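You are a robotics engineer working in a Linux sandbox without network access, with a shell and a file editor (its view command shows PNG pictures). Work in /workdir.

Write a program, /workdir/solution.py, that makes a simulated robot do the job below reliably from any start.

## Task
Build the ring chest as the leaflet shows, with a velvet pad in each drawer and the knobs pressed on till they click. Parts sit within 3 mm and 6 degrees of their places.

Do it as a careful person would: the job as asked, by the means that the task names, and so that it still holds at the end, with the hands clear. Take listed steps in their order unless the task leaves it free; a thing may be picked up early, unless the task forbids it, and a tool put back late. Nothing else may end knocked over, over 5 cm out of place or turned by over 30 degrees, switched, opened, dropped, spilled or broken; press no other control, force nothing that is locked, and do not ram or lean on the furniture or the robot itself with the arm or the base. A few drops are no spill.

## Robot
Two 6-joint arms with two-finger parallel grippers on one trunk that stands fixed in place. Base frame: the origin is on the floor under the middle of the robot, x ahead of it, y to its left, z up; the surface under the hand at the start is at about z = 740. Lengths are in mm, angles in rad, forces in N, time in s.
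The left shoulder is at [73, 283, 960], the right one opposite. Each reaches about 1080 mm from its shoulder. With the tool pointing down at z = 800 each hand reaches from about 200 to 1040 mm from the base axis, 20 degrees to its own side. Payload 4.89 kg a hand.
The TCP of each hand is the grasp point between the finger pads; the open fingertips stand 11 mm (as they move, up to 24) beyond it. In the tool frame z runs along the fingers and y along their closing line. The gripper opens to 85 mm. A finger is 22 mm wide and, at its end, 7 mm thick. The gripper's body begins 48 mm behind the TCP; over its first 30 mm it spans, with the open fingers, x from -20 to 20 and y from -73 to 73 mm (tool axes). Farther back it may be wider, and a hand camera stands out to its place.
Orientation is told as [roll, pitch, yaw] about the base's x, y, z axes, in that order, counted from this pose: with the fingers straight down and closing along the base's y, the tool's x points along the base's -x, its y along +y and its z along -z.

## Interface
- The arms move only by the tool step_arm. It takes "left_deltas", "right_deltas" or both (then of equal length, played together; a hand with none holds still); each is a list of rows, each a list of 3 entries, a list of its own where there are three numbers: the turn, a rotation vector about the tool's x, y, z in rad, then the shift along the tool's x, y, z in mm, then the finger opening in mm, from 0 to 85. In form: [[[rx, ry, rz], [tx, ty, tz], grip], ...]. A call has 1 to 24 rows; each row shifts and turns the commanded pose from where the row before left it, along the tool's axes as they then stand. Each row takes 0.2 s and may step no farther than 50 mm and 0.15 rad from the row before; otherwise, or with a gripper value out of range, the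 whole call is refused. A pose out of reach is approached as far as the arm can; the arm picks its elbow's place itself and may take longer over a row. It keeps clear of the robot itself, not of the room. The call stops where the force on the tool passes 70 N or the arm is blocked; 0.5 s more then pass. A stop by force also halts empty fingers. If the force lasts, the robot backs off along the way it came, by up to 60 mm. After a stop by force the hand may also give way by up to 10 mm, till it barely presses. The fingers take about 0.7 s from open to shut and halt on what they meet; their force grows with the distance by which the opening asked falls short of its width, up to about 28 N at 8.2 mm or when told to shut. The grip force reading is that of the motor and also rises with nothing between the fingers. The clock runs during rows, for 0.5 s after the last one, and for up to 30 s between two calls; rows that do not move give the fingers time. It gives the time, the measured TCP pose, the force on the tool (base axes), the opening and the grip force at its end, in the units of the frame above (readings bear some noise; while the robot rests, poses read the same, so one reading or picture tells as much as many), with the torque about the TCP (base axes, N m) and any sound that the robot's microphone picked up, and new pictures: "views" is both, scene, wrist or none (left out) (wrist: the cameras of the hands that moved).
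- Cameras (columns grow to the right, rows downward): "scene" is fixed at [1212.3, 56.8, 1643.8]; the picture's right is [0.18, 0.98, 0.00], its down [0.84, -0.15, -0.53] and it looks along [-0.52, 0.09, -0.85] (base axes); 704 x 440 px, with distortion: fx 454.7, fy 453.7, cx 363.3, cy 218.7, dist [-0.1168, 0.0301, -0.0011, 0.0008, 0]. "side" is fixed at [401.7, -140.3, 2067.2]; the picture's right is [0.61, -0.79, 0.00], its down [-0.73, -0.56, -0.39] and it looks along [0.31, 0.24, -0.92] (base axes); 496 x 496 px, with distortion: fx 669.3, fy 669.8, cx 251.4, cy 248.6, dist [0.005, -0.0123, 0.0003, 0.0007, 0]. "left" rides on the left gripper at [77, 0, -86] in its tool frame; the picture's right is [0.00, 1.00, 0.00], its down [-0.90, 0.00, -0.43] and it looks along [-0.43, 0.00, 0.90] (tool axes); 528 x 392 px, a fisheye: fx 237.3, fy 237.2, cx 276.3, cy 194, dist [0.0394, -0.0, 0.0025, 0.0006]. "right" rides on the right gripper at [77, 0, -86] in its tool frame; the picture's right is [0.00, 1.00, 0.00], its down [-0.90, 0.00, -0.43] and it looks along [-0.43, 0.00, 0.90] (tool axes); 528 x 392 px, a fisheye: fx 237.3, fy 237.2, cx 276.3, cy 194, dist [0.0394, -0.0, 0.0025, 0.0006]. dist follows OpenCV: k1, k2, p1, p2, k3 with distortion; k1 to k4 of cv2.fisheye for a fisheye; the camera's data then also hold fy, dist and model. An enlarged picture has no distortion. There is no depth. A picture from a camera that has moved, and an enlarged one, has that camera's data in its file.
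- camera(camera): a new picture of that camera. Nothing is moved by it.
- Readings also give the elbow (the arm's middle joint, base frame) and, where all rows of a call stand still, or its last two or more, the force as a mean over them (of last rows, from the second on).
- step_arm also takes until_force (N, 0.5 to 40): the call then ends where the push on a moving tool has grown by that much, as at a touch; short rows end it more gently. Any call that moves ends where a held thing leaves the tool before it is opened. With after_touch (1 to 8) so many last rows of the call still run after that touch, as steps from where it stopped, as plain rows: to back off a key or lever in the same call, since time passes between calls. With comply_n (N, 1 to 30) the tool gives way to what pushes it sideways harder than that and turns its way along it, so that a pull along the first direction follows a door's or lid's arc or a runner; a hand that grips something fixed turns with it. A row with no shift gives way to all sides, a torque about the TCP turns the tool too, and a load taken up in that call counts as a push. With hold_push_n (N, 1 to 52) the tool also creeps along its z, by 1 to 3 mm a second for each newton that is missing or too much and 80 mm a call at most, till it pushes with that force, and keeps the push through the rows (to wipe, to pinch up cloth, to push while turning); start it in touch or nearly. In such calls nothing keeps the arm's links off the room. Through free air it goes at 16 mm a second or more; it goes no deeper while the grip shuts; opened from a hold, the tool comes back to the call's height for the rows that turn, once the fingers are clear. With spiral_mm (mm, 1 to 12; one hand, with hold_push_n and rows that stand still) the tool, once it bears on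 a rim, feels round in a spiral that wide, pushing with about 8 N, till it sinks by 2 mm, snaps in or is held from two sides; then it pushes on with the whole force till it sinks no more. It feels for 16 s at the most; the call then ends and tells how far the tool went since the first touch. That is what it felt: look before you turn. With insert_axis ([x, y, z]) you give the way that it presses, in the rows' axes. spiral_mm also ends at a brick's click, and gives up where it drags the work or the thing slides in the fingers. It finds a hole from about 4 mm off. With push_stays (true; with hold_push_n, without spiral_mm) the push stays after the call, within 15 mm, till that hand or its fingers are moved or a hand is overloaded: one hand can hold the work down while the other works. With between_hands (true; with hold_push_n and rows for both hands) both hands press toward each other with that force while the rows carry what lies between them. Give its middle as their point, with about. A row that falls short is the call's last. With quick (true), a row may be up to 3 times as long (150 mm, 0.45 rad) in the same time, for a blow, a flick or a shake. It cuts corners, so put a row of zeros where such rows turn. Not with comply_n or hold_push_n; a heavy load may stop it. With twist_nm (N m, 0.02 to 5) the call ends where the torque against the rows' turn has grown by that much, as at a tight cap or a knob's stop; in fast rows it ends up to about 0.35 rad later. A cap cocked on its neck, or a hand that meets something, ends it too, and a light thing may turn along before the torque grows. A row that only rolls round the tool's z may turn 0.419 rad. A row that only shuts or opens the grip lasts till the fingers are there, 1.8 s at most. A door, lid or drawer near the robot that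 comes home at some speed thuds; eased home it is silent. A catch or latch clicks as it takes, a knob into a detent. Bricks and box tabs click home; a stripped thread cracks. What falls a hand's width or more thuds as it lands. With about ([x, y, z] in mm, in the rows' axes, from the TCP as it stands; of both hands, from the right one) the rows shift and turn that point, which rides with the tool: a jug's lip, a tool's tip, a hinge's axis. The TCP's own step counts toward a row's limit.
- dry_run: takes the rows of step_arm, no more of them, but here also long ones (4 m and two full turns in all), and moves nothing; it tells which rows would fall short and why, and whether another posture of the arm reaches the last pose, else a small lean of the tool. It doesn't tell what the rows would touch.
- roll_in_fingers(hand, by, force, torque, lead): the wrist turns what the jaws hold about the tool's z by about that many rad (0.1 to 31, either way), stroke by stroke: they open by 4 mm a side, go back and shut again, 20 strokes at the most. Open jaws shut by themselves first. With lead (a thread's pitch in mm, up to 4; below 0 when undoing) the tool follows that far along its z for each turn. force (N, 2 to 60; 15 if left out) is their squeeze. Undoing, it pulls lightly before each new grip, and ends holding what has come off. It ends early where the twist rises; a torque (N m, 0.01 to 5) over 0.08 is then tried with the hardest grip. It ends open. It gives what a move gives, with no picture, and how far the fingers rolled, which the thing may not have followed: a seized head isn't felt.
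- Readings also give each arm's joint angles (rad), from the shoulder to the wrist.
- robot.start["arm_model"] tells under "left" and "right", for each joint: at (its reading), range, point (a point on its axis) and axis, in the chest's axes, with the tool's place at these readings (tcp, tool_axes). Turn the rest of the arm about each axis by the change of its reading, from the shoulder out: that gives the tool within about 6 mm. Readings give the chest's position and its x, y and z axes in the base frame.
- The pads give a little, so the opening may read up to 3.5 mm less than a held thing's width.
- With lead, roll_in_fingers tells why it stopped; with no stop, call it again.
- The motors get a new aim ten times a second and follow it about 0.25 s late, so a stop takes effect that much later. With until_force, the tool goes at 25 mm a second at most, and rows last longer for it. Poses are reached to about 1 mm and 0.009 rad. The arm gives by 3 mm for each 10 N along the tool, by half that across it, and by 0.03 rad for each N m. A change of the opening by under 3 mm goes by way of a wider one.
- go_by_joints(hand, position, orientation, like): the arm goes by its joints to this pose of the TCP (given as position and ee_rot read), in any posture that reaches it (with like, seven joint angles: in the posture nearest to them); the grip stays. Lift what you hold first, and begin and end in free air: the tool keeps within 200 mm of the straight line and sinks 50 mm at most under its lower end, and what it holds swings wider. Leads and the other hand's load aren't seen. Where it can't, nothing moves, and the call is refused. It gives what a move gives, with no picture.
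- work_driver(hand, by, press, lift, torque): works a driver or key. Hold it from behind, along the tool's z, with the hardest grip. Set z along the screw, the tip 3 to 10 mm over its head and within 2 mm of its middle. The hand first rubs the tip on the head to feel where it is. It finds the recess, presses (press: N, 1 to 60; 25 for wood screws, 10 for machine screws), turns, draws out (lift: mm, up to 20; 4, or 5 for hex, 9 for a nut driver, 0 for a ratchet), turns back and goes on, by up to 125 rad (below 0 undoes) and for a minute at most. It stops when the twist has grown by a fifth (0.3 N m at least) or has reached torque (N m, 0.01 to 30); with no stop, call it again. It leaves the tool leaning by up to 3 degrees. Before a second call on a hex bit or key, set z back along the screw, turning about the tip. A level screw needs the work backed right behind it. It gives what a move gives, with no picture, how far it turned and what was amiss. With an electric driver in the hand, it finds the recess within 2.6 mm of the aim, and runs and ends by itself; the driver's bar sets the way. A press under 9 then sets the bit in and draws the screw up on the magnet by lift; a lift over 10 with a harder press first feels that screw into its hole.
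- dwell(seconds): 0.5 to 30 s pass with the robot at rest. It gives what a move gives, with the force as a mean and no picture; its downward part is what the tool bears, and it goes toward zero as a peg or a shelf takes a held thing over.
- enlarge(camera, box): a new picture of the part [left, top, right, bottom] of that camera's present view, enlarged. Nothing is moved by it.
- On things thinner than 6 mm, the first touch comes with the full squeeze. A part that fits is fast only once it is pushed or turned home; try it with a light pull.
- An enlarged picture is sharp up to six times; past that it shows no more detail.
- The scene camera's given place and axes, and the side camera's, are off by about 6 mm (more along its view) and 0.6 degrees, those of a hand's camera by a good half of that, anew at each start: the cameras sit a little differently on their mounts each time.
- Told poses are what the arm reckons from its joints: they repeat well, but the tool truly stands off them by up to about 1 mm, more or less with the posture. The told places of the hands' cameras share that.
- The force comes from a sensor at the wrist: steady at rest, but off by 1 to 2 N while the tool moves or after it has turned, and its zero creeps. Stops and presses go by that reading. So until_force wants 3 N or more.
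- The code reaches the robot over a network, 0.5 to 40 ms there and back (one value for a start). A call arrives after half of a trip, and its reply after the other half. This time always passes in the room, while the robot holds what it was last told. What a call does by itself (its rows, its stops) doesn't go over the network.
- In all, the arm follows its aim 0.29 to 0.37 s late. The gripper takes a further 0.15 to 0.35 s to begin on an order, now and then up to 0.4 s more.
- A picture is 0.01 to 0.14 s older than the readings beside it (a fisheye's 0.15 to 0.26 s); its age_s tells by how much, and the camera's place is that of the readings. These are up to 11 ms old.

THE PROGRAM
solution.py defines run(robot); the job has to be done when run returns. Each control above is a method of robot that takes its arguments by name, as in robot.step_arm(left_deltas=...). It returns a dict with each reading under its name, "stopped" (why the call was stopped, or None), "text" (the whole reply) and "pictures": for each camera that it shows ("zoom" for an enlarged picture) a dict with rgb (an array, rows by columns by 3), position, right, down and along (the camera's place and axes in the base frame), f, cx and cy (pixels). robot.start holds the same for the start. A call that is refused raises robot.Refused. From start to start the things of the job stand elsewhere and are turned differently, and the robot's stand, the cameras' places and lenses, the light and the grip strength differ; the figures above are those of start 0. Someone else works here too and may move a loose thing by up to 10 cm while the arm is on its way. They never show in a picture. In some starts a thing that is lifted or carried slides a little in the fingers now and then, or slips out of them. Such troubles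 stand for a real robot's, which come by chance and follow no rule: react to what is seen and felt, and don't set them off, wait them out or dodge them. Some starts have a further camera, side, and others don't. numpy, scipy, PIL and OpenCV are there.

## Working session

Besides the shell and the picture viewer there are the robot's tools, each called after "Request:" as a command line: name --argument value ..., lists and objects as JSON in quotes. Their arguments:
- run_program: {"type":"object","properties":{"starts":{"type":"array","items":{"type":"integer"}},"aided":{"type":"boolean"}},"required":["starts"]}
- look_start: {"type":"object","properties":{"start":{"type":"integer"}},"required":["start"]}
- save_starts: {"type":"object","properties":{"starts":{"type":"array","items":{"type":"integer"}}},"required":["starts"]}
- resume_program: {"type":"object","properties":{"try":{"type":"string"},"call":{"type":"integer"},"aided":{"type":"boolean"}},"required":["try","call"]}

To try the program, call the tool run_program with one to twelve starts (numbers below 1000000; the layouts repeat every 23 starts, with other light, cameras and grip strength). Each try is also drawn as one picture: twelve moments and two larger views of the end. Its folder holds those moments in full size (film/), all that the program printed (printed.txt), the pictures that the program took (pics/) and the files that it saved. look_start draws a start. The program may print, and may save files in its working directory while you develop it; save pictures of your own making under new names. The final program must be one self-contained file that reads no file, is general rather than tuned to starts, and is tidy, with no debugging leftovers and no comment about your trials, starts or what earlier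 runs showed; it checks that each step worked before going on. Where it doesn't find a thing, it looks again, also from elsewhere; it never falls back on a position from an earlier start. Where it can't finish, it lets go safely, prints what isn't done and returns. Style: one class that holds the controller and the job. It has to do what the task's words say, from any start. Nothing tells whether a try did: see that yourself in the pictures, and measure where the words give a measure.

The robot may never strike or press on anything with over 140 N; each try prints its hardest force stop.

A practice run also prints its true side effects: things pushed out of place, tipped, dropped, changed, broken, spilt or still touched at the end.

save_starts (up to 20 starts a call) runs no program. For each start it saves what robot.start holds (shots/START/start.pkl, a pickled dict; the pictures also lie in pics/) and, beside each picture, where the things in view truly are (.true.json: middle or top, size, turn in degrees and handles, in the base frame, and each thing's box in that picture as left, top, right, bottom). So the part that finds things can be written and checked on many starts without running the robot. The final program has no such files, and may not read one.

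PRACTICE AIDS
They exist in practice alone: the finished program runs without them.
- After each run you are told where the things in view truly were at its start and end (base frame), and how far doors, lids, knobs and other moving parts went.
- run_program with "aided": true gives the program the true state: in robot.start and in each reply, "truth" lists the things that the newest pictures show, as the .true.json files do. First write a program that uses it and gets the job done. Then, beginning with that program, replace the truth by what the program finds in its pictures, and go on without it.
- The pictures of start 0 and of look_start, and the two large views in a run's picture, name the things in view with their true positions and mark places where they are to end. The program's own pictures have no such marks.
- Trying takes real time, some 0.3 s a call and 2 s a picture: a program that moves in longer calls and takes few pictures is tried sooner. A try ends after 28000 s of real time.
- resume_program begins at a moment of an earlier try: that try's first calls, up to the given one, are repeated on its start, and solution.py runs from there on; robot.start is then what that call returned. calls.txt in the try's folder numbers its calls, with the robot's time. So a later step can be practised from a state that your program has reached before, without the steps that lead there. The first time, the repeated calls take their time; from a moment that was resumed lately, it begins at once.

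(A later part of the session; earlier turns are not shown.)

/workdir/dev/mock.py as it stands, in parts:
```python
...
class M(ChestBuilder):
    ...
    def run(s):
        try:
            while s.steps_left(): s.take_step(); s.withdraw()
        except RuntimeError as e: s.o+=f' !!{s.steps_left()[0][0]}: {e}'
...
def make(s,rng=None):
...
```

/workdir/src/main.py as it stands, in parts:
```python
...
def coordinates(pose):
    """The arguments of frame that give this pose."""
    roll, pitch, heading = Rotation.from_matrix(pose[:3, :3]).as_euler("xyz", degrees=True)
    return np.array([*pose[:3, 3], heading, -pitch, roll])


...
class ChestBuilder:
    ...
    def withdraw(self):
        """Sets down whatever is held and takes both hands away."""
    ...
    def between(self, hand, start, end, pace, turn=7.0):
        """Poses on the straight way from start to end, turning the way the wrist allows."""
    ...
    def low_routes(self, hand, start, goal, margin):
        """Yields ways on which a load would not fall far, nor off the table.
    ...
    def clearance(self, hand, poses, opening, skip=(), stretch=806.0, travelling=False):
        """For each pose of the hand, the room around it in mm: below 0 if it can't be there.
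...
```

```bash
cd /workdir && sed -n 930,1435p src/main.py
```

```text
    def body(self, hand, poses, opening):
        return np.concatenate([poses[:, None] @ self.gripper(opening), self.arm(hand, poses)[1]], 1)

    def bulk(self, name):
        """The blocks of a part where it stands; the case's take in its studs and knobs."""
        blocks = [BULK[self.kind(name)]]
        if name == "case":
            blocks += [SLOTS[colour] @ BULK["drawer"][1:] for colour in self.shelved]
            blocks += [SLOTS[colour] @ KNOB_SEAT @ BULK["knob"] for colour in self.knobbed]
        return self.parts[name] @ np.concatenate(blocks)

    def load(self, hand, poses=None):
        """The blocks of what the hand holds, where it is or at these poses."""
        name, seat = self.held[hand]
        return (self.pose(hand) if poses is None else poses) @ seat @ BULK[self.kind(name)]

    def others(self, *skip):
        """The blocks of everything on the table but these parts."""
        return np.concatenate([self.leaflet] + [self.bulk(name) for name in self.parts if name not in skip])

    def clearance(self, hand, poses, opening, skip=(), stretch=806.0, travelling=False):
        """For each pose of the hand, the room around it in mm: below 0 if it can't be there.

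        Height over the table counts threefold, as that is known best. When travelling, the
        hand's load and the other arm count too.
        """
        reached = self.arm(hand, poses, stretch)[0] < 1
        room = np.full(len(poses), -1.0)
        if reached.any():
            blocks, things = self.body(hand, poses[reached], opening), self.others(*skip)
            if travelling:
                arm = swell(self.body(OTHER[hand], self.aim[OTHER[hand]][None], 30), 10)
                things = np.concatenate([things, arm])
                if hand in self.held:
                    blocks = np.concatenate([blocks, self.load(hand, poses[reached, None])], 1)
            free = gaps(blocks, things).reshape(len(blocks), -1)
            room[reached] = np.minimum(free, 3 * (underside(blocks) - self.level[hand])).min(1)
        return room

    def is_clear(self, hand, poses, opening, margin=MARGIN, **options):
        return self.clearance(hand, poses, opening, **options).min() >= margin

    def inland(self, points):
        """How far the points lie inside the rim of the table that was seen."""
        return -(points[:, :2] @ self.table[:, :2].T + self.table[:, 2]).max(1)

    def spots(self, spacing, border=55):
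        grid = lattice(500, 1050, -600, 600, spacing)[..., :2].reshape(-1, 2)
        return grid[self.inland(grid) > border]

    # ------------------------------------------------------------------ seeing

    def look(self, hand, *blocks):
        """An enlarged picture of these blocks, or a wide one of the table."""
        pose = self.pose(hand)
        box = [141, 8, 411, 291]
        if blocks:
            lens = self.robot.start["pictures"][hand]
            corners = apply(swell(np.concatenate(blocks), 7), CUBE).reshape(-1, 3)
            rays = apply(inv(pose @ self.mount[hand]), corners)
            flat = rays[:, :2] / rays[:, 2:]
            window = np.array([[x, y] for x in (flat[:, 0].min(), flat[:, 0].max())
                               for y in (flat[:, 1].min(), flat[:, 1].max())])
            angle = np.arctan(norm(window, axis=1, keepdims=True))
            pixels = unit(window) * angle * (1 + 0.04 * angle ** 2) * lens["f"] + [lens["cx"], lens["cy"]]
            pixels = np.clip(pixels, 0, lens["rgb"].shape[1::-1])
            box = [*np.floor(pixels.min(0)), *np.ceil(pixels.max(0))]
        picture = self.robot.enlarge(camera=hand, box=[int(edge) for edge in box])["pictures"]["zoom"]
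        screens = swell(pose @ self.gripper(self.reading[hand + "_gripper_width"])[:-1], 1)
        smooth = cv2.GaussianBlur(picture["rgb"].astype(np.float32), (0, 0), 0.8)
        return dict(picture, hand=hand, pose=pose, screens=screens, smooth=smooth)

    def camera(self, view):
        return view["pose"] @ self.mount[view["hand"]]

    def project(self, view, points):
        rays = apply(inv(self.camera(view)), np.reshape(points, (-1, 3)))
        pixels = view["f"] * rays[:, :2] / np.maximum(rays[:, 2:], 1) + [view["cx"], view["cy"]]
        return pixels.reshape(np.shape(points)[:-1] + (2,))

    def sample(self, view, image, points, outside=0.0):
        """The image's values where these points are seen."""
        column, row = np.moveaxis(self.project(view, points).round().astype(int), -1, 0)
        inside = (column >= 0) & (column < image.shape[1]) & (row >= 0) & (row < image.shape[0])
        return np.where(inside, image[row * inside, column * inside], outside)

    def paint(self, view, corners, value):
        outline = self.project(view, corners).clip(-1e4, 1e4).round().astype(np.int32)
        cv2.fillConvexPoly(view["open"], cv2.convexHull(outline), value)

    def cover(self, view, blocks):
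        """Marks the pixels of these blocks as explained."""
        for corners in apply(blocks, CUBE):
            self.paint(view, corners, 0)

    def survey(self):
        """Finds the table, the leaflet and every loose part; looks from more places for any missing."""
        views = []
        for stands in ({"left": [(790, 190, 8), (790, 430, 8)], "right": [(790, -40, 8), (790, -280, 8)]},
                       {"left": [(680, 120, 0), (850, 300, 0), (780, 560, 0)],
                        "right": [(680, -60, 0), (850, -180, 0), (780, -480, 0)]}):
            for hand in SIDES:
                self.park(OTHER[hand])
                for x, y, tilt in stands[hand]:
                    self.travel(hand, frame(x, y, 1030 if tilt else 990, tilt=tilt), 85)
                    views.append(self.look(hand))
            if self.interpret(views):
                break
        self.lined &= self.filled

    def interpret(self, views):
        """Finds the parts in these views, and tells whether all are there."""
        for view in views:
            hand = view["hand"]
            ground = lattice(680, 1000, -150, 150, 10) + [0, view["pose"][1, 3], self.level[hand]]
            self.tint[hand] = [np.nanmedian(self.sample(view, channel, ground, np.nan))
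                               for channel in cv2.split(view["smooth"])]
            self.classify(view)
        self.find_table(views)
        self.find_leaflet(views)
        self.parts = {}
        self.filled = set(self.shelved)
        missing = self.find_parts(views, "case", 1)
        for colour in SLOTS:
            if colour not in self.shelved:
                missing += self.find_parts(views, colour, 1)
        missing += self.find_parts(views, "pad", len(SLOTS) - len(self.filled))
        missing += self.find_parts(views, "knob", len(SLOTS) - len(self.knobbed))
        return not missing

    def classify(self, view):
        """Sorts the pixels by their colour against the table's."""
        shade = np.log((view["smooth"] + 4) / np.add(self.tint[view["hand"]], 4))
        red, blue, light = shade[..., 0] - shade[..., 1], shade[..., 2] - shade[..., 1], shade.mean(2)
        cream = (red - blue > 0.07) & (blue < -0.04) & (blue > -0.3) & (red < 0.16) & (light > -0.9)
        view["light"] = light
        view["colours"] = colours = {
            "case": (blue > 0.18) & (blue - red > 0.25),
            "green": (red < -0.11) & (blue < 0.06),
            "cream": cv2.dilate(cv2.erode(np.uint8(cream), np.ones((3, 3))), np.ones((7, 7))) > 0,
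            "pink": (red > 0.15) & (blue > -0.07),
            "pad": (light < -0.6) & (abs(red) < 0.15) & (abs(blue - 0.05) < 0.15),
            "knob": (blue < -0.25) & (red > -0.05)}
        view["solid"] = np.any([*colours.values(), light < -0.7], 0)

    def find_table(self, views):
        grid = lattice(450, 1100, -700, 700, 10)
        bare = np.any([self.sample(view, ~view["solid"], grid + [0, 0, self.level[view["hand"]]])
                       for view in views[:4]], 0).astype(np.uint8)
        _, labels, sizes, _ = cv2.connectedComponentsWithStats(cv2.erode(bare, np.ones((2, 2))))
        cells = grid[labels == 1 + sizes[1:, cv2.CC_STAT_AREA].argmax()]
        hull = ConvexHull(cells[:, :2])
        self.table = hull.equations
        for view in views:
            view["open"] = np.zeros(view["light"].shape, np.uint8)
            rim = cells[hull.vertices] + [0, 0, self.level[view["hand"]]]
            self.paint(view, np.vstack([rim, rim + [0, 0, 10]]), 1)
            self.cover(view, view["screens"][:-1])

    def find_leaflet(self, views):
        """Finds the leaflet by its foot: a long straight step from the table to white paper."""
        grid = lattice(900, 1250, -700, 700, 3)[:, ::3]
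        best = 0.3, None
        for heading in range(-30, 31):
            turned = frame(1075, 0, 0, heading) @ frame(-1075)
            step = 0
            for view in views:
                light = np.where(view["solid"], np.nan, view["light"])
                seen = self.sample(view, light, apply(turned, grid) + [0, 0, self.level[view["hand"]]], np.nan)
                step = np.fmax(step, np.clip((seen[3:] - seen[:-3] - 0.08) / 0.15, 0, 1))
            score = cv2.blur(step, (47, 1), borderType=cv2.BORDER_CONSTANT)
            if score.max() > best[0]:
                x, y, _ = grid[np.unravel_index(score.argmax(), score.shape)]
                best = score.max(), turned @ frame(x, y, min(self.level.values()))
        if best[1] is not None:
            self.leaflet = best[1] @ frame(tilt=-30) @ block(-5, 150, -235, 235, -10, 330)[None]
        for view in views:
            self.cover(view, self.leaflet)

    def find_parts(self, views, colour, count):
        """Finds the parts of one colour, the plainest first. Gives how many are missing."""
        kind = self.kind(colour)
        headings = {"case": range(0, 180, 6), "knob": [0]}.get(kind, range(-90, 90, 6))
        for number in range(count):
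            finds = [(*find, view) for view in views
                     for find in self.silhouettes(view, colour, frame(heading=headings))]
            score, pose, view = max(finds, key=lambda find: find[0], default=(0, None, None))
            if score < 0.45:
                return count - number
            name = f"{kind} {number}" if kind in ("pad", "knob") else colour
            self.parts[name] = self.oriented(kind, pose, view)
            self.scores[name] = score
            if kind == "drawer":
                floor = apply(self.parts[name], lattice(-25, 26, -10, 11, 5) + [0, 0, 20])
                if self.sample(view, view["colours"]["pad"], floor).mean() > 0.5:
                    self.filled.add(colour)
            for view in views:
                self.cover(view, swell(self.bulk(name), 8 if kind == "knob" else 4))
        return 0

    def silhouettes(self, view, colour, rests):
        """Yields, for each patch of the colour, the best score and pose of the part's silhouette.

        The rests are the poses to try, for a part at the origin.
        """
        solids = SOLIDS[self.kind(colour)]
        middle = np.vstack(solids).mean(0)
        own = view["colours"][colour] & (view["open"] > 0)
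        mixed = colour == "case" or colour in SLOTS
        evidence = np.where(own | (view["solid"] & mixed), 1, view["solid"] - 1.0) * view["open"]
        evidence, own = np.pad(np.float32(evidence), 300), np.pad(np.uint8(own), 300)
        within = cv2.morphologyEx(own, cv2.MORPH_CLOSE, np.ones((75, 75))) & (evidence > 0)
        _, _, patches, centres = cv2.connectedComponentsWithStats(within if mixed else own)
        for (left, top, width, height, area), centre in zip(patches[1:], centres[1:]):
            best = 0, None
            for rest in rests:
                place = self.ground(view, centre - 300, apply(rest, middle[None])[0, 2])
                pose = frame(*(place - apply(rest, middle[None])[0])) @ rest
                outlines = [self.project(view, apply(pose, corners)) + 300 for corners in solids]
                corner = np.vstack(outlines).min(0).astype(int) - 5
                size = np.vstack(outlines).max(0).astype(int) + 6 - corner
                if size.max() > 500 or not 0.1 < area / (size - 10).prod() < 3:
                    break
                shape = np.zeros(size[::-1], np.float32)
                for outline in outlines:
                    outline = outline - 0.7 * unit(outline - centre) - corner
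                    cv2.fillConvexPoly(shape, cv2.convexHull(np.int32(outline * 16)), 1, shift=4)
                low = np.maximum(np.minimum(corner, [left, top]) - size // 4, 0)
                high = np.maximum(corner + size, [left + width, top + height]) + size // 4
                fits = cv2.matchTemplate(evidence[low[1]:high[1], low[0]:high[0]], shape, cv2.TM_CCORR)
                _, total, _, at = cv2.minMaxLoc(fits)
                x, y = low + at
                rim = cv2.dilate(shape, np.ones((11, 11))) > cv2.dilate(shape, np.ones((5, 5)))
                window = own[y:y + size[1], x:x + size[0]]
                score = total / shape.sum() - 0.6 * window[rim].mean()
                score *= min(window[shape > 0].mean() / 0.2, 1)
                if score > best[0]:
                    moved = self.ground(view, centre - 300 + low + at - corner, place[2] - self.level[view["hand"]])
                    best = score, frame(*(moved - place)) @ pose
            yield best

    def ground(self, view, pixel, height):
        """The point seen at this pixel, if it is so high over the table."""
        camera = self.camera(view)
        ray = camera[:3, :3] @ [pixel[0] - view["cx"], pixel[1] - view["cy"], view["f"]]
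        return camera[:3, 3] + ray * (self.level[view["hand"]] + height - camera[2, 3]) / ray[2]

    def oriented(self, kind, pose, view):
        """Refines a rough find. The case's front is where the longer line of its label is."""
        if kind == "case":
            letters = lattice(-4, 5, 14, 24, 1).reshape(-1, 3)
            letters = np.vstack([letters, letters * [1, -1, 1]]) + [0, 0, LID_TOP]
            poses = pose @ frame(heading=[0, 90, 180, 270])
            poses = np.array([self.fit(kind, each, view, ON_TABLE, 5)[0] for each in poses])
            front, back = (self.sample(view, view["light"], apply(poses, letters + [x, 0, 0])).mean(1)
                           for x in (-10.5, 6))
            return poses[(front - back).argmax()]
        return self.fit(kind, pose, view, UNTURNED if kind == "knob" else ON_TABLE, 4)[0]

    def calibrate(self):
        """Finds how each camera really sits, and the table's height, from views round one part."""
        for hand in sorted(set(SIDES) - self.calibrated):
            self.park(OTHER[hand])
            names = sorted((name for name in self.parts if self.kind(name) in ("pad", "drawer")),
                           key=lambda name: norm(self.parts[name][:3, 3] - self.base[hand]) + 200 * (name == "cream"))
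            for name in names:
                middle = self.parts[name][:3, 3] + [0, 0, 12]
                heading = self.bearing(hand, middle) + np.array([-70, 0, 70, 0])
                stands = frame(*middle, heading, np.array([10, 32, 10, -12])) @ frame(0, 0, 90)
                if self.is_clear(hand, stands, 85, margin=15):
                    break
            else:
                raise RuntimeError(f"the {hand} hand has no part to look at")
            views = []
            for stand in stands:
                self.travel(hand, stand, 85)
                views.append(self.look(hand, swell(self.bulk(name), 8)))
            self.solve_mount(hand, name, views)
            self.calibrated.add(hand)
            if len(self.calibrated) == len(SIDES):
                self.survey()

    def solve_mount(self, hand, name, views):
        kind, told = self.kind(name), self.mount[hand]
        corners = np.vstack(SOLIDS[kind])[::3]
        seen = []
        for view in views:
            pose, match = self.fit(kind, self.parts[name], view, LOOSE, 14, self.screens(name))
            if match < 0.4:
                raise RuntimeError(f"the {name} isn't where it was seen")
            rays = apply(inv(self.camera(view)) @ pose, corners)
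            seen.append(rays[:, :2] / rays[:, 2:])

        def misfit(values):
            camera, part = told @ twist(values[:6]), frame(*values[6:])
            rays = apply(inv(np.array([view["pose"] for view in views]) @ camera) @ part, corners)
            return 180 * (rays[..., :2] / rays[..., 2:] - seen).ravel()

        answer = least_squares(misfit, np.r_[np.zeros(6), coordinates(self.parts[name])[:4]], x_scale="jac")
        self.rms = answer.fun.std()
        if answer.fun.std() > 0.4:
            raise RuntimeError(f"the {hand} camera's views don't agree")
        self.mount[hand], self.level[hand] = told @ twist(answer.x[:6]), answer.x[8]

    def solids(self, name):
        """The convex pieces of a part, with what has been fitted to its front."""
        pieces = list(SOLIDS[self.kind(name)])
        if name in self.knobbed:
            pieces += [apply(KNOB_SEAT, piece) for piece in SOLIDS["knob"]]
        if name == "case":
            pieces = [piece * [1, 1, 1 - GIVE * self.hold] for piece in pieces]
            for colour in sorted(self.closed):
                pieces += [apply(lowered(colour, self.hold), piece) for piece in self.solids(colour)]
        return pieces

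    def screens(self, name):
        """The blocks of everything that may hide this part."""
        blocks = [self.others(name)] + [self.load(hand) for hand in self.held]
        if self.hold:
            blocks.append(self.pose(OTHER[self.worker]) @ self.gripper(30))
        if name == "case":
            blocks.append(self.parts[name] @ block(-40, 34, -28.8, 28.8, 7, 105)[None])
            blocks += [self.parts[name] @ SLOTS[colour] @ block(-45, 0, -29, 29, 0, 30)[None]
                       for colour in self.shelved - self.closed]
        if name in self.filled:
            blocks.append(self.parts[name] @ PAD_SEAT @ BULK["pad"])
        return swell(np.concatenate(blocks), 1.5)

    def locate(self, name, view, freedom=ON_TABLE):
        """Measures a standing part's pose in a close view."""
        guess = self.parts[name].copy()
        guess[2, 3] = self.level[view["hand"]]
        guesses = guess @ frame([0, 5]) if self.hold and name == "case" else guess
        pose, match = self.fit(name, guesses, view, freedom, 5, self.screens(name))
        if match < 0.4:
            raise RuntimeError(f"the {name} isn't where it was seen")
        self.parts[name] = pose
        return pose

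    def locate_knob(self, name, view):
        """Measures a loose knob's pose, whether it stands, lies or is upside down."""
        self.classify(view)
        view["open"] = np.zeros(view["light"].shape, np.uint8)
        self.paint(view, apply(swell(self.bulk(name), 9), CUBE)[0], 1)
        self.cover(view, self.others(name))
        level = frame(heading=heading_of(self.parts[name]))
        rests = [level, level @ UPTURNED, *frame(heading=range(0, 360, 10)) @ LYING]
        score, pose = max(self.silhouettes(view, "knob", rests), key=lambda find: find[0], default=(0, None))
        if score < 0.7:
            raise RuntimeError(f"the {name} isn't where it was seen")
        freedom = UNTURNED if abs(pose[2, 2]) > 0.5 else ON_TABLE
        self.parts[name] = self.fit("knob", pose, view, freedom, 1.5, self.screens(name), frame(*pose[:3, 3]))[0]
        return self.parts[name]

    @staticmethod
    def edge_model(solids):
        """Points along the edges of convex solids, with the faces that meet there."""
        rows, planes = [], []
        for number, corners in enumerate(solids):
            hull = ConvexHull(corners)
            planes.append(np.unique(hull.equations.round(5), axis=0))
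            for face, neighbours in enumerate(hull.neighbors):
                for opposite, neighbour in enumerate(neighbours):
                    normals = hull.equations[[face, neighbour], :3]
                    a, b = corners[np.delete(hull.simplices[face], opposite)]
                    if neighbour < face or normals[0] @ normals[1] > 0.9999:
                        continue
                    if len(corners) == 24 and norm(b - a) < 2.5:
                        continue
                    count = max(1, int(norm(b - a) / 1.5))
                    rows += [(a + (b - a) * (k + 0.5) / count, unit(b - a), normals, number) for k in range(count)]
        return (*map(np.array, zip(*rows)), planes)

    def visible_edges(self, name, pose, view, screens):
        """The edges that a view shows of a part so placed: points, tangents, which are outline.

        The tangents of the outline all run the same way round the part.
        """
        solids = self.solids(name)
        key = np.vstack(solids).tobytes()
        if key not in self.edges:
            self.edges[key] = self.edge_model(solids)
        points, tangents, normals, owners, faces = self.edges[key]
        eye = self.camera(view)[:3, 3]
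        rays = unit(apply(inv(pose), eye[None]) - points)
        facing = (normals @ rays[:, :, None])[..., 0] > 0
        outline = facing[:, 0] != facing[:, 1]
        sharp = (normals[:, 0] * normals[:, 1]).sum(1) < 0.95
        keep = np.nonzero(outline | (sharp & facing[:, 0]))[0]
        for number, planes in enumerate(faces):
            slope = rays[keep] @ planes[:, :3].T + 1e-12
            distance = -(points[keep] @ planes[:, :3].T + planes[:, 3] - 0.05) / slope
            enter = np.where(slope < 0, distance, -np.inf).max(1)
            leave = np.where(slope > 0, distance, np.inf).min(1)
            keep = keep[(enter >= leave) | (leave < 0.3) | (owners[keep] == number)]
        placed = apply(pose, points[keep])
        screens = np.concatenate([view["screens"], np.reshape(screens, (-1, 4, 4))])
        shown = ~hidden(eye, placed, screens) & (placed[:, 2] > self.level[view["hand"]] + 1.2)
        pixels = self.project(view, placed)
        shown &= ((pixels > 4) & (pixels < np.array(view["rgb"].shape[1::-1]) - 5)).all(1)
        keep = keep[shown]
        forward = (np.cross(rays[keep], normals[keep].sum(1)) * tangents[keep]).sum(1) > 0
        tangents = np.where(forward[:, None], tangents[keep], -tangents[keep])
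        return placed[shown], tangents @ pose[:3, :3].T, outline[keep]

    def scan(self, name, pose, view, screens, pivot, reach):
        """Measures how steep the picture is across each edge, up to reach mm to each side.

        Also gives how far each edge moves across itself as the part moves about the pivot,
        which edges are outline, and the reach in pixels. A pad is dark, so whatever is light
        on the inner side of its edge counts against it.
        """
        points, tangents, outline = self.visible_edges(name, pose, view, screens)
        if outline.sum() < 12:
            raise LookupError
        camera = self.camera(view)
        rays = apply(inv(camera), points)
        reach = max(reach * view["f"] / norm(rays.mean(0)), 1.5)
        pixels = self.project(view, points)
        along = unit(self.project(view, points + 0.1 * tangents) - pixels)
        normals = along[:, ::-1] * [-1, 1]
        offsets = np.arange(-2 * int(1.5 * reach) - 4, 2 * int(1.5 * reach) + 5) / 2
        places = pixels[:, None] + offsets[:, None] * normals[:, None]
        profile = np.mean([cv2.remap(view["smooth"], np.float32(places + shift * along[:, None]), None,
                                     cv2.INTER_LINEAR, borderMode=cv2.BORDER_REPLICATE)
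                           for shift in range(-2, 3)], 0)
        steepness = norm(profile[:, 3:-1] - profile[:, 1:-3], axis=2)
        if self.kind(name) == "pad":
            inner = profile[:, :-4].mean(2)
            steepness[inner > 1.5 * np.median(inner[:, 0]) + 5] = -4
        push = np.c_[normals, -(normals * rays[:, :2]).sum(1) / rays[:, 2]] * view["f"] / rays[:, 2:]
        push = push @ camera[:3, :3].T @ pivot[:3, :3]
        return steepness, np.c_[np.cross(apply(inv(pivot), points), push), push], outline, reach

    def fit(self, name, guesses, view, freedom, reach, screens=(), pivot=None):
        """Fits a part's edges to a view, from up to reach mm off one of the guesses.

        The freedom is counted in the pivot's axes, or the part's own. Gives the pose and
        the share of its outline that lies on edges of the picture.
        """
        guesses, freedom = np.reshape(guesses, (-1, 4, 4)), np.array(freedom)
        fits = []
        for guess in guesses:
            axes = guess if pivot is None else pivot
            with contextlib.suppress(LookupError):
                for motion in self.search(*self.scan(name, guess, view, screens, axes, reach), freedom):
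                    for span in (0.45 * reach ** 0.5, 0.5, 0.4, 0.3, 0.3):
                        pose = axes @ twist(motion) @ inv(axes) @ guess
                        edges = self.scan(name, pose, view, screens, axes, span)
                        motion, votes, match = self.refine(*edges, freedom, motion)
                    fits.append((axes @ twist(motion) @ inv(axes) @ guess, match, votes, motion / freedom))
        most = max((len(votes) for _, _, votes, _ in fits), default=1)
        return max(fits, key=lambda fit: fit[2].sum() / most - RESTRAINT * fit[3] @ fit[3],
                   default=(guesses[0], 0.0))[:2]

    @staticmethod
    def search(steepness, slopes, outline, reach, freedom):
        """A few distinct motions that lay many edges on steps of the picture."""
        some = np.linspace(0, len(slopes) - 1, min(len(slopes), 300)).astype(int)
        response = np.clip((steepness[some] - 2) / 8, -1, 1) * (0.5 + outline[some, None])
        slopes, middle = slopes[some], response.shape[1] // 2
        spread = np.minimum(freedom, 0.4 * reach / np.sqrt((slopes ** 2).mean(0) + 1e-9))
        dice = np.random.default_rng(0)
        best = [np.zeros(6)]
        for share in (1, 0.5, 0.25, 0.12, 0.06):
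            trials = np.vstack([best, dice.choice(best, 1500) + dice.normal(size=(1500, 6)) * spread * share])
            shifts = trials @ slopes.T
            blurred = gaussian_filter1d(response, max(0.2 * share * reach, 1), axis=1)
            columns = (2 * shifts + middle).round().astype(int).clip(0, 2 * middle)
            merit = blurred[np.arange(len(slopes)), columns].mean(1)
            left = np.argsort(RESTRAINT * ((trials / freedom) ** 2).sum(1) - merit)
            best = []
            while len(left) and len(best) < 12:
                best.append(trials[left[0]])
                apart = (shifts[left, ::4] - shifts[left[0], ::4]).std(1)
                left = left[apart > max(0.12 * share * reach, 1.5)]
        return [np.zeros(6), *best[:4]]

    def refine(self, steepness, slopes, outline, reach, freedom, motion):
        """Pulls the edges onto the nearest steps. Gives the motion, each edge's vote and the match."""
        offsets, weights = self.peaks(steepness, reach)
        prior, change = freedom ** -2.0, np.zeros(6)
        for _ in range(5):
            trust = weights / (1 + (3 * (offsets - slopes @ change) / reach) ** 2) / reach
            change = np.linalg.solve(slopes.T * trust @ slopes + np.diag(prior),
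                                     slopes.T * trust @ offsets - prior * motion)
        hits = (0.6 * np.minimum(4 * weights, 1) + 0.4 * weights) * np.exp(-2 * (offsets / reach) ** 2)
        hits -= steepness[:, steepness.shape[1] // 2] < 0
        match = np.mean(((weights > 0.1) & (abs(offsets) < reach))[outline])
        return motion + change, (hits - 0.4) * (0.5 + outline), match

    @staticmethod
    def peaks(steepness, reach):
        """For each edge, the offset in pixels of the plainest step near it, and a weight."""
        before, peak, after = steepness[:, :-2], steepness[:, 1:-1], steepness[:, 2:]
        offsets = (np.arange(peak.shape[1]) - peak.shape[1] // 2) / 2
        merit = peak * ((peak > before) & (peak >= after)) * np.exp(-0.5 * (offsets / (0.6 * reach)) ** 2)
        best = np.arange(len(peak)), merit.argmax(1)
        bend = np.minimum(before[best] - 2 * peak[best] + after[best], -1e-6)
        nudge = np.clip(0.25 * (before[best] - after[best]) / bend, -0.5, 0.5)
        return offsets[best[1]] + nudge, np.clip((peak[best] - 1.5) / 15, 0, 1) * (merit[best] > 0)


def run(robot):
    ChestBuilder(robot).run()
```

```bash
cd /workdir && cat dev/mock.py; cat dev/mockall.sh; cat dev/wrap.py; cat dev/mk.sh
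```

```text
import sys,pickle,time; sys.path[:0]=['src','dev']
import main
from main import *
from col import truth
np.set_printoptions(precision=0,suppress=True,linewidth=160)
class R:
    Refused=ZeroDivisionError
    def step_arm(s,until_force=None,hold_push_n=0,push_stays=0,insert_axis=0,**k):
        b=s.b; h='left' if 'left_deltas' in k else 'right'; M=b.aim[h]@TOOL; s.calls+=1
        for rv,t,g in k[h+'_deltas']:
            assert norm(rv)<=.15 and norm(t)<=50,(rv,t); M=M@twist(np.r_[rv,t]); s.rows+=1
        M=M@TOOL
        if h in b.held: g=b.width(*b.held[h])
        elif s.closing: g=s.closing
        return {h+'_position':M[:3,3],h+'_ee_rot':Rotation.from_matrix(M[:3,:3]).as_euler('xyz'),h+'_gripper_width':g,'stopped':'touch' if b.hold and until_force and h!=b.worker else None,'text':'snap',h+'_force':[0,0,0]}
class M(ChestBuilder):
    def survey(s): pass
    def calibrate(s): pass
    def look(s,h,*a): return dict(hand=h)
    def locate(s,n,v,*a,**k): return s.parts[n]
    def check_held(s,*a): return 0
    def check_lining(s,c,*a): s.lined.add(c)
    def standing_out(s,c,v): return 0
    def fit(s,k,p,*a,**kk): return p,1
    def locate_knob(s,n,v): return s.parts[n]
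    def pick(s,h,n,p,g):
        s.o+=f' {n[0]}{h[0].upper()}'; s.robot.closing=s.width(n,g); r=super().pick(h,n,p,g); s.robot.closing=0; return r
    def put_down(s,h,p):
        s.o+=f'->{coordinates(p)[[0,1,3]]}'; super().put_down(h,p)
    def follow(s,h,c,*a):
        if h in s.held:
            P=np.concatenate([s.between(h,p,q,5) for p,q in zip([s.aim[h]]+c,c)]); z=underside(s.load(h,P[:,None])).min(1)-740
            d=norm(np.diff(s.load(h,P[:,None])[:,0,:3,3],axis=0),axis=1); hi=d[z[1:]>max(z[0],z[-1])+3].sum()
            if d.sum()>30: s.o+=f'({d.sum():.0f}'+(f' ^{z.max():.0f}x{hi:.0f}' if hi else '')+(f' h{d[z[1:]>45].sum():.0f}' if z[-1]>45 else '')+')'
        super().follow(h,c,*a)
    def run(s):
        try:
            while s.steps_left(): s.take_step(); s.withdraw()
        except RuntimeError as e: s.o+=f' !!{s.steps_left()[0][0]}: {e}'
    def escape(s,h): s.o+=' !!ESC'
def make(s,rng=None):
    r=R(); r.start=pickle.load(open(f'shots/{s}/start.pkl','rb')); b=M(r); r.b=b; r.calls=r.rows=r.closing=0; b.o=''
    b.table=ConvexHull([[613,-560],[613,690],[1090,690],[1090,-560]]).equations
    cols=list(np.random.default_rng(s).permutation(list(SLOTS))); cols=[str(c) for c in cols]; n=0
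    for t in truth(s):
        p=frame(*t['centre'][:2],740,t['yaw']+90); k=t['name'].split()[-1]; n+=1
        if k=='case': b.parts['case']=p
        elif k=='drawer': b.parts[cols.pop()]=p@frame(3)
        else: b.parts[f'{k} {n}']=p
    X=[1000,1025,1032,1034,981,1055,1080,1019,1033,1053,1014,1005,1047,1015,1063,1033,1028,1043,1020,1022,1022,1060,1038][s]
    Y=[227,153,288,255,89,-30,171,141,153,118,12,260,180,66,220,-13,59,0,141,275,-77,150,157][s]
    A=[-5,11,-8,-6,7,0,-8,-1,-4,4,-2,0,0,4,5,4,-10,2,-1,9,-3,3,-9][s]
    b.leaflet=frame(X+9,Y,740,A)@frame(tilt=-30)@block(-5,150,-235,235,-10,330)[None]
    return b
if __name__=='__main__':
  main.print=lambda *a:None
  for s in map(int,sys.argv[1:]) if sys.argv[1:] else range(23):
    b=make(s); t=time.time(); b.withdraw(); b.run(); print(s,f'{time.time()-t:.0f}s {b.robot.calls}c {b.robot.rows}r',b.o)
cd /workdir; (OMP_NUM_THREADS=1 python3 dev/mock.py 0 1 2 3 4 5 6 7 8 9 10 11 > /tmp/m1.txt 2>&1 &  OMP_NUM_THREADS=1 python3 dev/mock.py 12 13 14 15 16 17 18 19 20 21 22 > /tmp/m2.txt 2>&1; wait); cat /tmp/m1.txt /tmp/m2.txt


import pickle, time, traceback, copy
np.set_printoptions(precision=2, suppress=True, linewidth=200)
class Spy:
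    def __init__(s, r): s.r=r; s.start=r.start; s.Refused=r.Refused; s.n=0; s.t=0
    def __getattr__(s, k):
        f=getattr(s.r,k)
        def g(**a):
            rep=f(**a); s.n+=1; s.t=rep.get('t',s.t)
            odd=[l for l in rep['text'].split('\n') if l and not l.startswith(('t:','left_','right_','chest','1.','picture','left joints','right joints')) and 'cx and cy' not in l]
            odd=[l for l in odd if 'changed by as much as was asked' not in l]
            if odd: print(f'   #{s.n} t={s.t}',k,'STOP' if rep['stopped'] else '',' | '.join(odd)[:400])
            return rep
        return g
class Dev(ChestBuilder):
    def __init__(s, r):
        s.scores={}; s.states={}; s.moves=[]; s.skip=False; s.views=[]; s.fits=[]; s.quiet=False; super().__init__(Spy(r))
    def say(s,*a): print(f'#{s.robot.n} t={s.robot.t}',*a)
    def look(s,*a,**k):
        v=super().look(*a,**k); v['id']=len(s.views); s.views.append({**v,'smooth':None,'rgb':cv2.imencode('.png',v['rgb'])[1]}); return v
    def interpret(s,views):
        s.quiet=True; ok=super().interpret(views); s.quiet=False
        s.say('survey',[v['id'] for v in views][::len(views)-1],' '.join(f"{n.replace(' ','')}({c[0]:.0f},{c[1]:.0f},{c[3]:.0f})" for n,p in s.parts.items() for c in [coordinates(p)]),'min %.2f'%min(s.scores[n] for n in s.parts),s.filled-s.shelved or '')
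        s.fits.append(dict(survey=[v['id'] for v in views],parts=dict(s.parts),mount=dict(s.mount),level=dict(s.level),filled=set(s.filled),shelved=set(s.shelved),knobbed=set(s.knobbed)))
        return ok
    def fit(s,kind,pose,view,*a,**k):
        m=dict(s.mount); out=super().fit(kind,pose,view,*a,**k); views=[view]
        if not s.quiet:
            d=inv(np.reshape(pose,(-1,4,4))[0])@out[0]; s.say(f'  fit{len(s.fits)}',kind,[v['id'] for v in views],'match %.2f'%out[1],'d',d[:3,3],np.degrees(turn_of(d)))
            s.fits.append(dict(kind=kind,pose=pose,views=[v['id'] for v in views],a=a,k=k,out=out,mount0=m,hold=s.hold,closed=set(s.closed),knobbed=set(s.knobbed),mount=dict(s.mount),level=dict(s.level)))
        return out
    def standing_out(s,c,v):
        p=super().standing_out(c,v); s.say('  proud %.1f'%p,c); return p
    def solve_mount(s,h,n,v):
        m=s.mount[h]; super().solve_mount(h,n,v); d=inv(m)@s.mount[h]; s.say('  mount',s.mount[h][:3,3],d[:3,3],np.degrees(turn_of(d)),'level %.2f rms %.3f'%(s.level[h],s.rms))
    def take_step(s):
        s.states[s.robot.n]=copy.deepcopy({k:v for k,v in s.__dict__.items() if k not in ('robot','views','fits','states','edges','t0','moves')})
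        s.say('=====',s.steps_left()[0][0],round(time.time()-s.t0)); super().take_step()
    def survey(s):
        if s.skip: s.skip=False
        else: super().survey()
    def move(s,h,c,*a,**k):
        st=s.aim[h]; rec=dict(n=s.robot.n,hand=h,start=st,corners=c,held=dict(s.held),parts=dict(s.parts),op0=s.opening[h]); s.moves.append(rec)
        r=super().move(h,c,*a,**k); rec.update(op=s.opening[h],end=s.pose(h),force=r[h+'_force'])
        if 'until_force' in k: s.say('   touch',h,'short',(inv(c[-1])@s.pose(h))[:3,3],'F',r[h+'_force'],bool(r['stopped']),r[OTHER[h]+'_force'] if s.hold else '')
        return r
    def pick(s,h,n,p,g):
        s.say('pick',h,n,coordinates(p@g)); r=super().pick(h,n,p,g); s.say('    lifted, width',s.reading[h+'_gripper_width'],r); return r
    def put_down(s,h,p,*a,**k): s.say('put',h,coordinates(p)); return super().put_down(h,p,*a,**k)
    def settle(s,h,goal,back,*a,**k):
        n=s.robot.n; super().settle(h,goal,back,*a,**k); e=inv(goal)@s.pose(h)@s.held[h][1]; s.say('  settled',s.robot.n-n,e[:3,3],np.degrees(turn_of(e)))
def run(robot):
    if robot.start['t']>0:
        L=pickle.load(open('/workdir/runs/%s/log.pkl'%RESUME[0],'rb')); now=robot.start; robot.start=L['start']
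        d=Dev(robot); d.__dict__.update(L['states'][RESUME[1]]); d.skip=True; d.robot.n=RESUME[1]
    else: d=Dev(robot)
    d.t0=time.time()
    try: d.run()
    except Exception: print(traceback.format_exc())
    pickle.dump(dict(views=d.views,fits=d.fits,states=d.states,moves=d.moves,start=robot.start),open('log.pkl','wb'))
    print(' '*3000)
    print('END',len(d.lined),len(d.closed),len(d.knobbed),round(time.time()-d.t0))
cat /workdir/src/main.py /workdir/dev/wrap.py $1 > /workdir/solution.py
```

```bash
cd /workdir && cat > /tmp/dbg.py <<'E'
import sys; sys.path[:0]=['src','dev']
from mock import *
import mock
class D(M):
    def travel(s,hand,goal,opening=None):
        if hand in s.held and norm(goal[:2,3]-s.aim[hand][:2,3])>40:
            start=s.aim[hand]
            for margin in (12,5):
                rs=list(s.low_routes(hand,start,goal,margin))
                ok=[]
                for corners in rs[:30]:
                    poses = np.concatenate([s.between(hand, a, b, 10) for a, b in zip([start] + corners, corners)])
                    from_ends = norm(poses[:, None, :3, 3] - [start[:3, 3], goal[:3, 3]], axis=2).min(1)
                    room=s.clearance(hand,poses,s.reading[hand+'_gripper_width'],travelling=True)
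                    ok.append(int((room >= np.where(from_ends > 3 * margin, margin, 2.5)).all()))
                print(s.held[hand][0],margin,len(rs),''.join(map(str,ok)), coordinates(start),coordinates(goal))
        super().travel(hand,goal,opening)
mock.M=D
main.print=lambda *a:None
for s in map(int,sys.argv[1:]):
    b=make(s); b.withdraw(); b.run(); print(b.o)
E
OMP_NUM_THREADS=1 python3 /tmp/dbg.py 0 2
```

```text
pad 5 12 100 000000000000000000000000000000 [676. 221. 781.  45.  -0.   0.] [761. 540. 818.   5.  -0.   0.]
pad 5 5 100 111111111111111111111111111111 [676. 221. 781.  45.  -0.   0.] [761. 540. 818.   5.  -0.   0.]
case 12 100 111111111111111111111111111111 [856. 200. 857.  -7.  -0.   0.] [820. 180. 857. -75.  -0.   0.]
case 5 100 111111111111111111111111111111 [856. 200. 857.  -7.  -0.   0.] [820. 180. 857. -75.  -0.   0.]
green 12 100 111111111111111111111111111111 [689. 534. 773.   5.  25.  -0.] [788. 301. 770. -75.  25.   0.]
green 5 100 111111111111111111111111111111 [689. 534. 773.   5.  25.  -0.] [788. 301. 770. -75.  25.   0.]
pad 3 12 100 000000000000000000000000000000 [788. -19. 781.  77.  -0.   0.] [914. 328. 818. -33.  -0.   0.]
pad 3 5 100 000000000000000000000000000000 [788. -19. 781.  77.  -0.   0.] [914. 328. 818. -33.  -0.   0.]
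cream 12 100 111111111111111111111111111111 [854. 367. 773. -33.  25.   0.] [788. 301. 804. -75.  25.   0.]
cream 5 100 111111111111111111111111111111 [854. 367. 773. -33.  25.   0.] [788. 301. 804. -75.  25.   0.]
pad 7 12 100 111111111111111111111111111111 [956. -77. 783.   0.  24.   0.] [913. -83. 783. -45.  24.   0.]
pad 7 5 100 111111111111111111111111111111 [956. -77. 783.   0.  24.   0.] [913. -83. 783. -45.  24.   0.]
pad 7 12 100 000000000000000000000000000000 [913. -83. 783. -45.  24.   0.] [872. 474. 820.  -7.  24.   0.]
pad 7 5 100 111111111111111111111111111111 [913. -83. 783. -45.  24.   0.] [872. 474. 820.  -7.  24.   0.]
pink 12 100 111111111111111111111111111111 [810. 482. 773.  -7.  25.   0.] [788. 301. 838. -75.  25.   0.]
pink 5 100 111111111111111111111111111111 [810. 482. 773.  -7.  25.   0.] [788. 301. 838. -75.  25.   0.]
knob 10 12 100 001001101110111011100101100000 [ 828.  101.  774. -120.  -50.    0.] [797. 265. 796. -75.  40.   0.]
knob 10 5 100 111111111111111111111111111111 [ 828.  101.  774. -120.  -50.    0.] [797. 265. 796. -75.  40.   0.]
knob 9 12 100 100101101111010001101111101111 [ 871.   46.  774. -148.  -50.    0.] [797. 265. 831. -75.  40.   0.]
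knob 9 5 100 111111111111111111111110111111 [ 871.   46.  774. -148.  -50.    0.] [797. 265. 831. -75.  40.   0.]
knob 8 12 100 111111111111111111111111111111 [712. 309. 774.  66. -50.   0.] [797. 265. 865. -75.  40.   0.]
knob 8 5 100 111111111111111011111111111111 [712. 309. 774.  66. -50.   0.] [797. 265. 865. -75.  40.   0.]
 pL(557) cL->[820. 180. -75.](41) gL(284) pL(627 ^158x588) cL(136) pR->[920. -90. -45.](49) pL(819 ^158x775) pL(251 h42) kL(384) kL(495 h34) kL(166 h86)
pad 3 12 100 000000000000000000000000000000 [714. 169. 781.  63.  -0.   0.] [741. 318. 818.  32.  -0.   0.]
pad 3 5 100 111111111111111111111111111111 [714. 169. 781.  63.  -0.   0.] [741. 318. 818.  32.  -0.   0.]
case 12 100 000000000000000000000000000000 [929. 216. 857.  -6.  15.   0.] [720.   0. 857. -75.  15.   0.]
case 5 100 000111111110100001010111111101 [929. 216. 857.  -6.  15.   0.] [720.   0. 857. -75.  15.   0.]
green 12 100 111111111111111111111111111101 [680. 280. 773.  32.  25.   0.] [688. 121. 770. -75.  25.   0.]
green 5 100 111111111111111111111111111101 [680. 280. 773.  32.  25.   0.] [688. 121. 770. -75.  25.   0.]
pad 7 12 100 000000000000000000000000000000 [ 864.    7.  781. -134.   -0.    0.] [863. 284. 818.   5.  -0.   0.]
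pad 7 5 100 111111111111111111111111111111 [ 864.    7.  781. -134.   -0.    0.] [863. 284. 818.   5.  -0.   0.]
cream 12 100 111111111111111111111111111111 [791. 278. 773.   5.  25.  -0.] [688. 121. 804. -75.  25.   0.]
cream 5 100 111111111111111111111111111111 [791. 278. 773.   5.  25.  -0.] [688. 121. 804. -75.  25.   0.]
pad 5 12 100 000000000000000000000000000000 [ 709. -236.  783.  -79.   12.    0.] [988. 363. 820. -25.  12.  -0.]
pad 5 5 100 000000000000000000000000000000 [ 709. -236.  783.  -79.   12.    0.] [988. 363. 820. -25.  12.  -0.]
pink 12 100 111111111111111111111111111111 [926. 391. 773. -25.  25.   0.] [688. 121. 838. -75.  25.   0.]
pink 5 100 111111111111111111111111111111 [926. 391. 773. -25.  25.   0.] [688. 121. 838. -75.  25.   0.]
knob 10 12 100 110111101111011111111111111100 [795.  26. 774.  73. -50.  -0.] [697.  85. 796. -75.  40.   0.]
knob 10 5 100 110111111111110011111111111111 [795.  26. 774.  73. -50.  -0.] [697.  85. 796. -75.  40.   0.]
knob 8 12 100 111111111111011111111101111111 [774. 145. 774. 115. -50.   0.] [697.  85. 831. -75.  40.   0.]
knob 8 5 100 111111111111111111111111111111 [774. 145. 774. 115. -50.   0.] [697.  85. 831. -75.  40.   0.]
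knob 9 12 100 111111111111111111111111111111 [ 928. -183.  774. -126.  -50.    0.] [ 943.  -99.  774. -126.  -50.    0.]
knob 9 5 100 111111111111111111111111111111 [ 928. -183.  774. -126.  -50.    0.] [ 943.  -99.  774. -126.  -50.    0.]
knob 9 12 100 111110111011110111111111111111 [945. -80. 774. 114. -50.  -0.] [697.  85. 865. -75.  40.   0.]
knob 9 5 100 111111111111111100111111111111 [945. -80. 774. 114. -50.  -0.] [697.  85. 865. -75.  40.   0.]
 pL(174) cL->[720.   0. -75.](323 ^32x190) gL(209) pL(333) cL(257) pR->[ 710. -240.  101.] pL(922 ^158x883) pL(440 h42) kL(273) kL(158 h34) kR->[ 950.  -90. -126.](86) kL(468 h75)
```

```bash
cd /workdir && cat > /tmp/dbg.py <<'E'
import sys; sys.path[:0]=['src','dev']
from mock import *
import mock
class D(M):
    def travel(s,hand,goal,opening=None):
        if hand in s.held and norm(goal[:2,3]-s.aim[hand][:2,3])>40:
            start=s.aim[hand]
            for margin in (12,5):
                rs=list(s.low_routes(hand,start,goal,margin))
                for corners in rs[:1]:
                    poses = np.concatenate([s.between(hand, a, b, 10) for a, b in zip([start] + corners, corners)])
                    from_ends = norm(poses[:, None, :3, 3] - [start[:3, 3], goal[:3, 3]], axis=2).min(1)
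                    room=s.clearance(hand,poses,s.reading[hand+'_gripper_width'],travelling=True)
                    bad=room < np.where(from_ends > 3 * margin, margin, 2.5)
                    if bad.any():
                        print(s.held[hand][0],margin,len(rs), coordinates(start),coordinates(goal))
                        for i in np.nonzero(bad)[0][:4]: print('    ',i,len(poses),coordinates(poses[i]),'%.1f %.0f'%(room[i],from_ends[i]))
        super().travel(hand,goal,opening)
mock.M=D
main.print=lambda *a:None
for s in map(int,sys.argv[1:]):
    b=make(s); b.withdraw(); b.run(); print(b.o)
E
OMP_NUM_THREADS=1 python3 /tmp/dbg.py 0 2
```

```text
pad 5 12 100 [676. 221. 781.  45.  -0.   0.] [761. 540. 818.   5.  -0.   0.]
     16 55 [700. 256. 798.   5.  -0.   0.] 9.2 46
     17 55 [700. 264. 800.   5.  -0.   0.] 11.6 53
     26 55 [700. 336. 800.   5.  -0.   0.] 11.6 119
     27 55 [700. 344. 798.   5.  -0.   0.] 10.6 126
pad 3 12 100 [788. -19. 781.  77.  -0.   0.] [914. 328. 818. -33.  -0.   0.]
     53 82 [705. 245. 787. -33.  -0.   0.] 10.8 227
     54 82 [710. 250. 793. -33.  -0.   0.] 4.4 220
     55 82 [715. 255. 799. -33.  -0.   0.] 10.4 213
pad 3 5 100 [788. -19. 781.  77.  -0.   0.] [914. 328. 818. -33.  -0.   0.]
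     66 71 [935. 306. 798. -33.  -0.   0.] 0.0 36
     67 71 [930. 311. 803. -33.  -0.   0.] 0.0 27
     68 71 [925. 317. 808. -33.  -0.   0.] 5.0 18
pad 7 12 100 [913. -83. 783. -45.  24.   0.] [872. 474. 820.  -7.  24.   0.]
     57 92 [716. 246. 789.  -7.  24.   0.] 10.3 278
     58 92 [721. 251. 795.  -7.  24.   0.] 11.6 271
     59 92 [726. 256. 801.  -7.  24.   0.] 10.4 264
     84 92 [851. 417. 813.  -7.  24.   0.] 7.6 62
knob 10 12 100 [ 828.  101.  774. -120.  -50.    0.] [797. 265. 796. -75.  40.   0.]
     41 62 [703. 174. 779. -75.  40.  -0.] 11.4 132
     42 62 [707. 182. 779. -75.  40.  -0.] 7.6 123
 pL(557) cL->[820. 180. -75.](41) gL(284) pL(627 ^158x588) cL(136) pR->[920. -90. -45.](49) pL(819 ^158x775) pL(251 h42) kL(384) kL(495 h34) kL(166 h86)
pad 3 12 100 [714. 169. 781.  63.  -0.   0.] [741. 318. 818.  32.  -0.   0.]
     17 29 [720. 228. 808.  32.  -0.   0.] 11.0 65
     18 29 [720. 236. 811.  32.  -0.   0.] 7.6 73
     19 29 [720. 244. 813.  32.  -0.   0.] 10.4 77
case 12 100 [929. 216. 857.  -6.  15.   0.] [720.   0. 857. -75.  15.   0.]
     28 56 [835. 155. 863. -75.  15.   0.] 8.1 112
     29 56 [830. 150. 869. -75.  15.   0.] 4.4 120
     30 56 [825. 145. 875. -75.  15.   0.] 10.4 127
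     42 56 [735.  95. 875. -75.  15.   0.] 10.4 98
case 5 100 [929. 216. 857.  -6.  15.   0.] [720.   0. 857. -75.  15.   0.]
     29 56 [830. 150. 869. -75.  15.   0.] 4.4 120
pad 7 12 100 [ 864.    7.  781. -134.   -0.    0.] [863. 284. 818.   5.  -0.   0.]
     51 59 [860. 224. 813.   5.  -0.   0.] 10.4 60
pad 5 12 100 [ 709. -236.  783.  -79.   12.    0.] [988. 363. 820. -25.  12.  -0.]
     15 94 [ 811. -152.  783.  -79.   12.    0.] 9.8 132
     16 94 [ 815. -144.  783.  -79.   12.    0.] 11.3 140
     27 94 [847. -60. 783. -79.  12.   0.] 10.3 224
     85 94 [946. 312. 808. -25.  12.   0.] 8.8 67
pad 5 5 100 [ 709. -236.  783.  -79.   12.    0.] [988. 363. 820. -25.  12.  -0.]
     85 93 [966. 312. 808. -25.  12.   0.] 3.0 56
 pL(174) cL->[720.   0. -75.](323 ^32x190) gL(209) pL(333) cL(257) pR->[ 710. -240.  101.] pL(922 ^158x883) pL(440 h42) kL(273) kL(158 h34) kR->[ 950.  -90. -126.](86) kL(468 h75)
```

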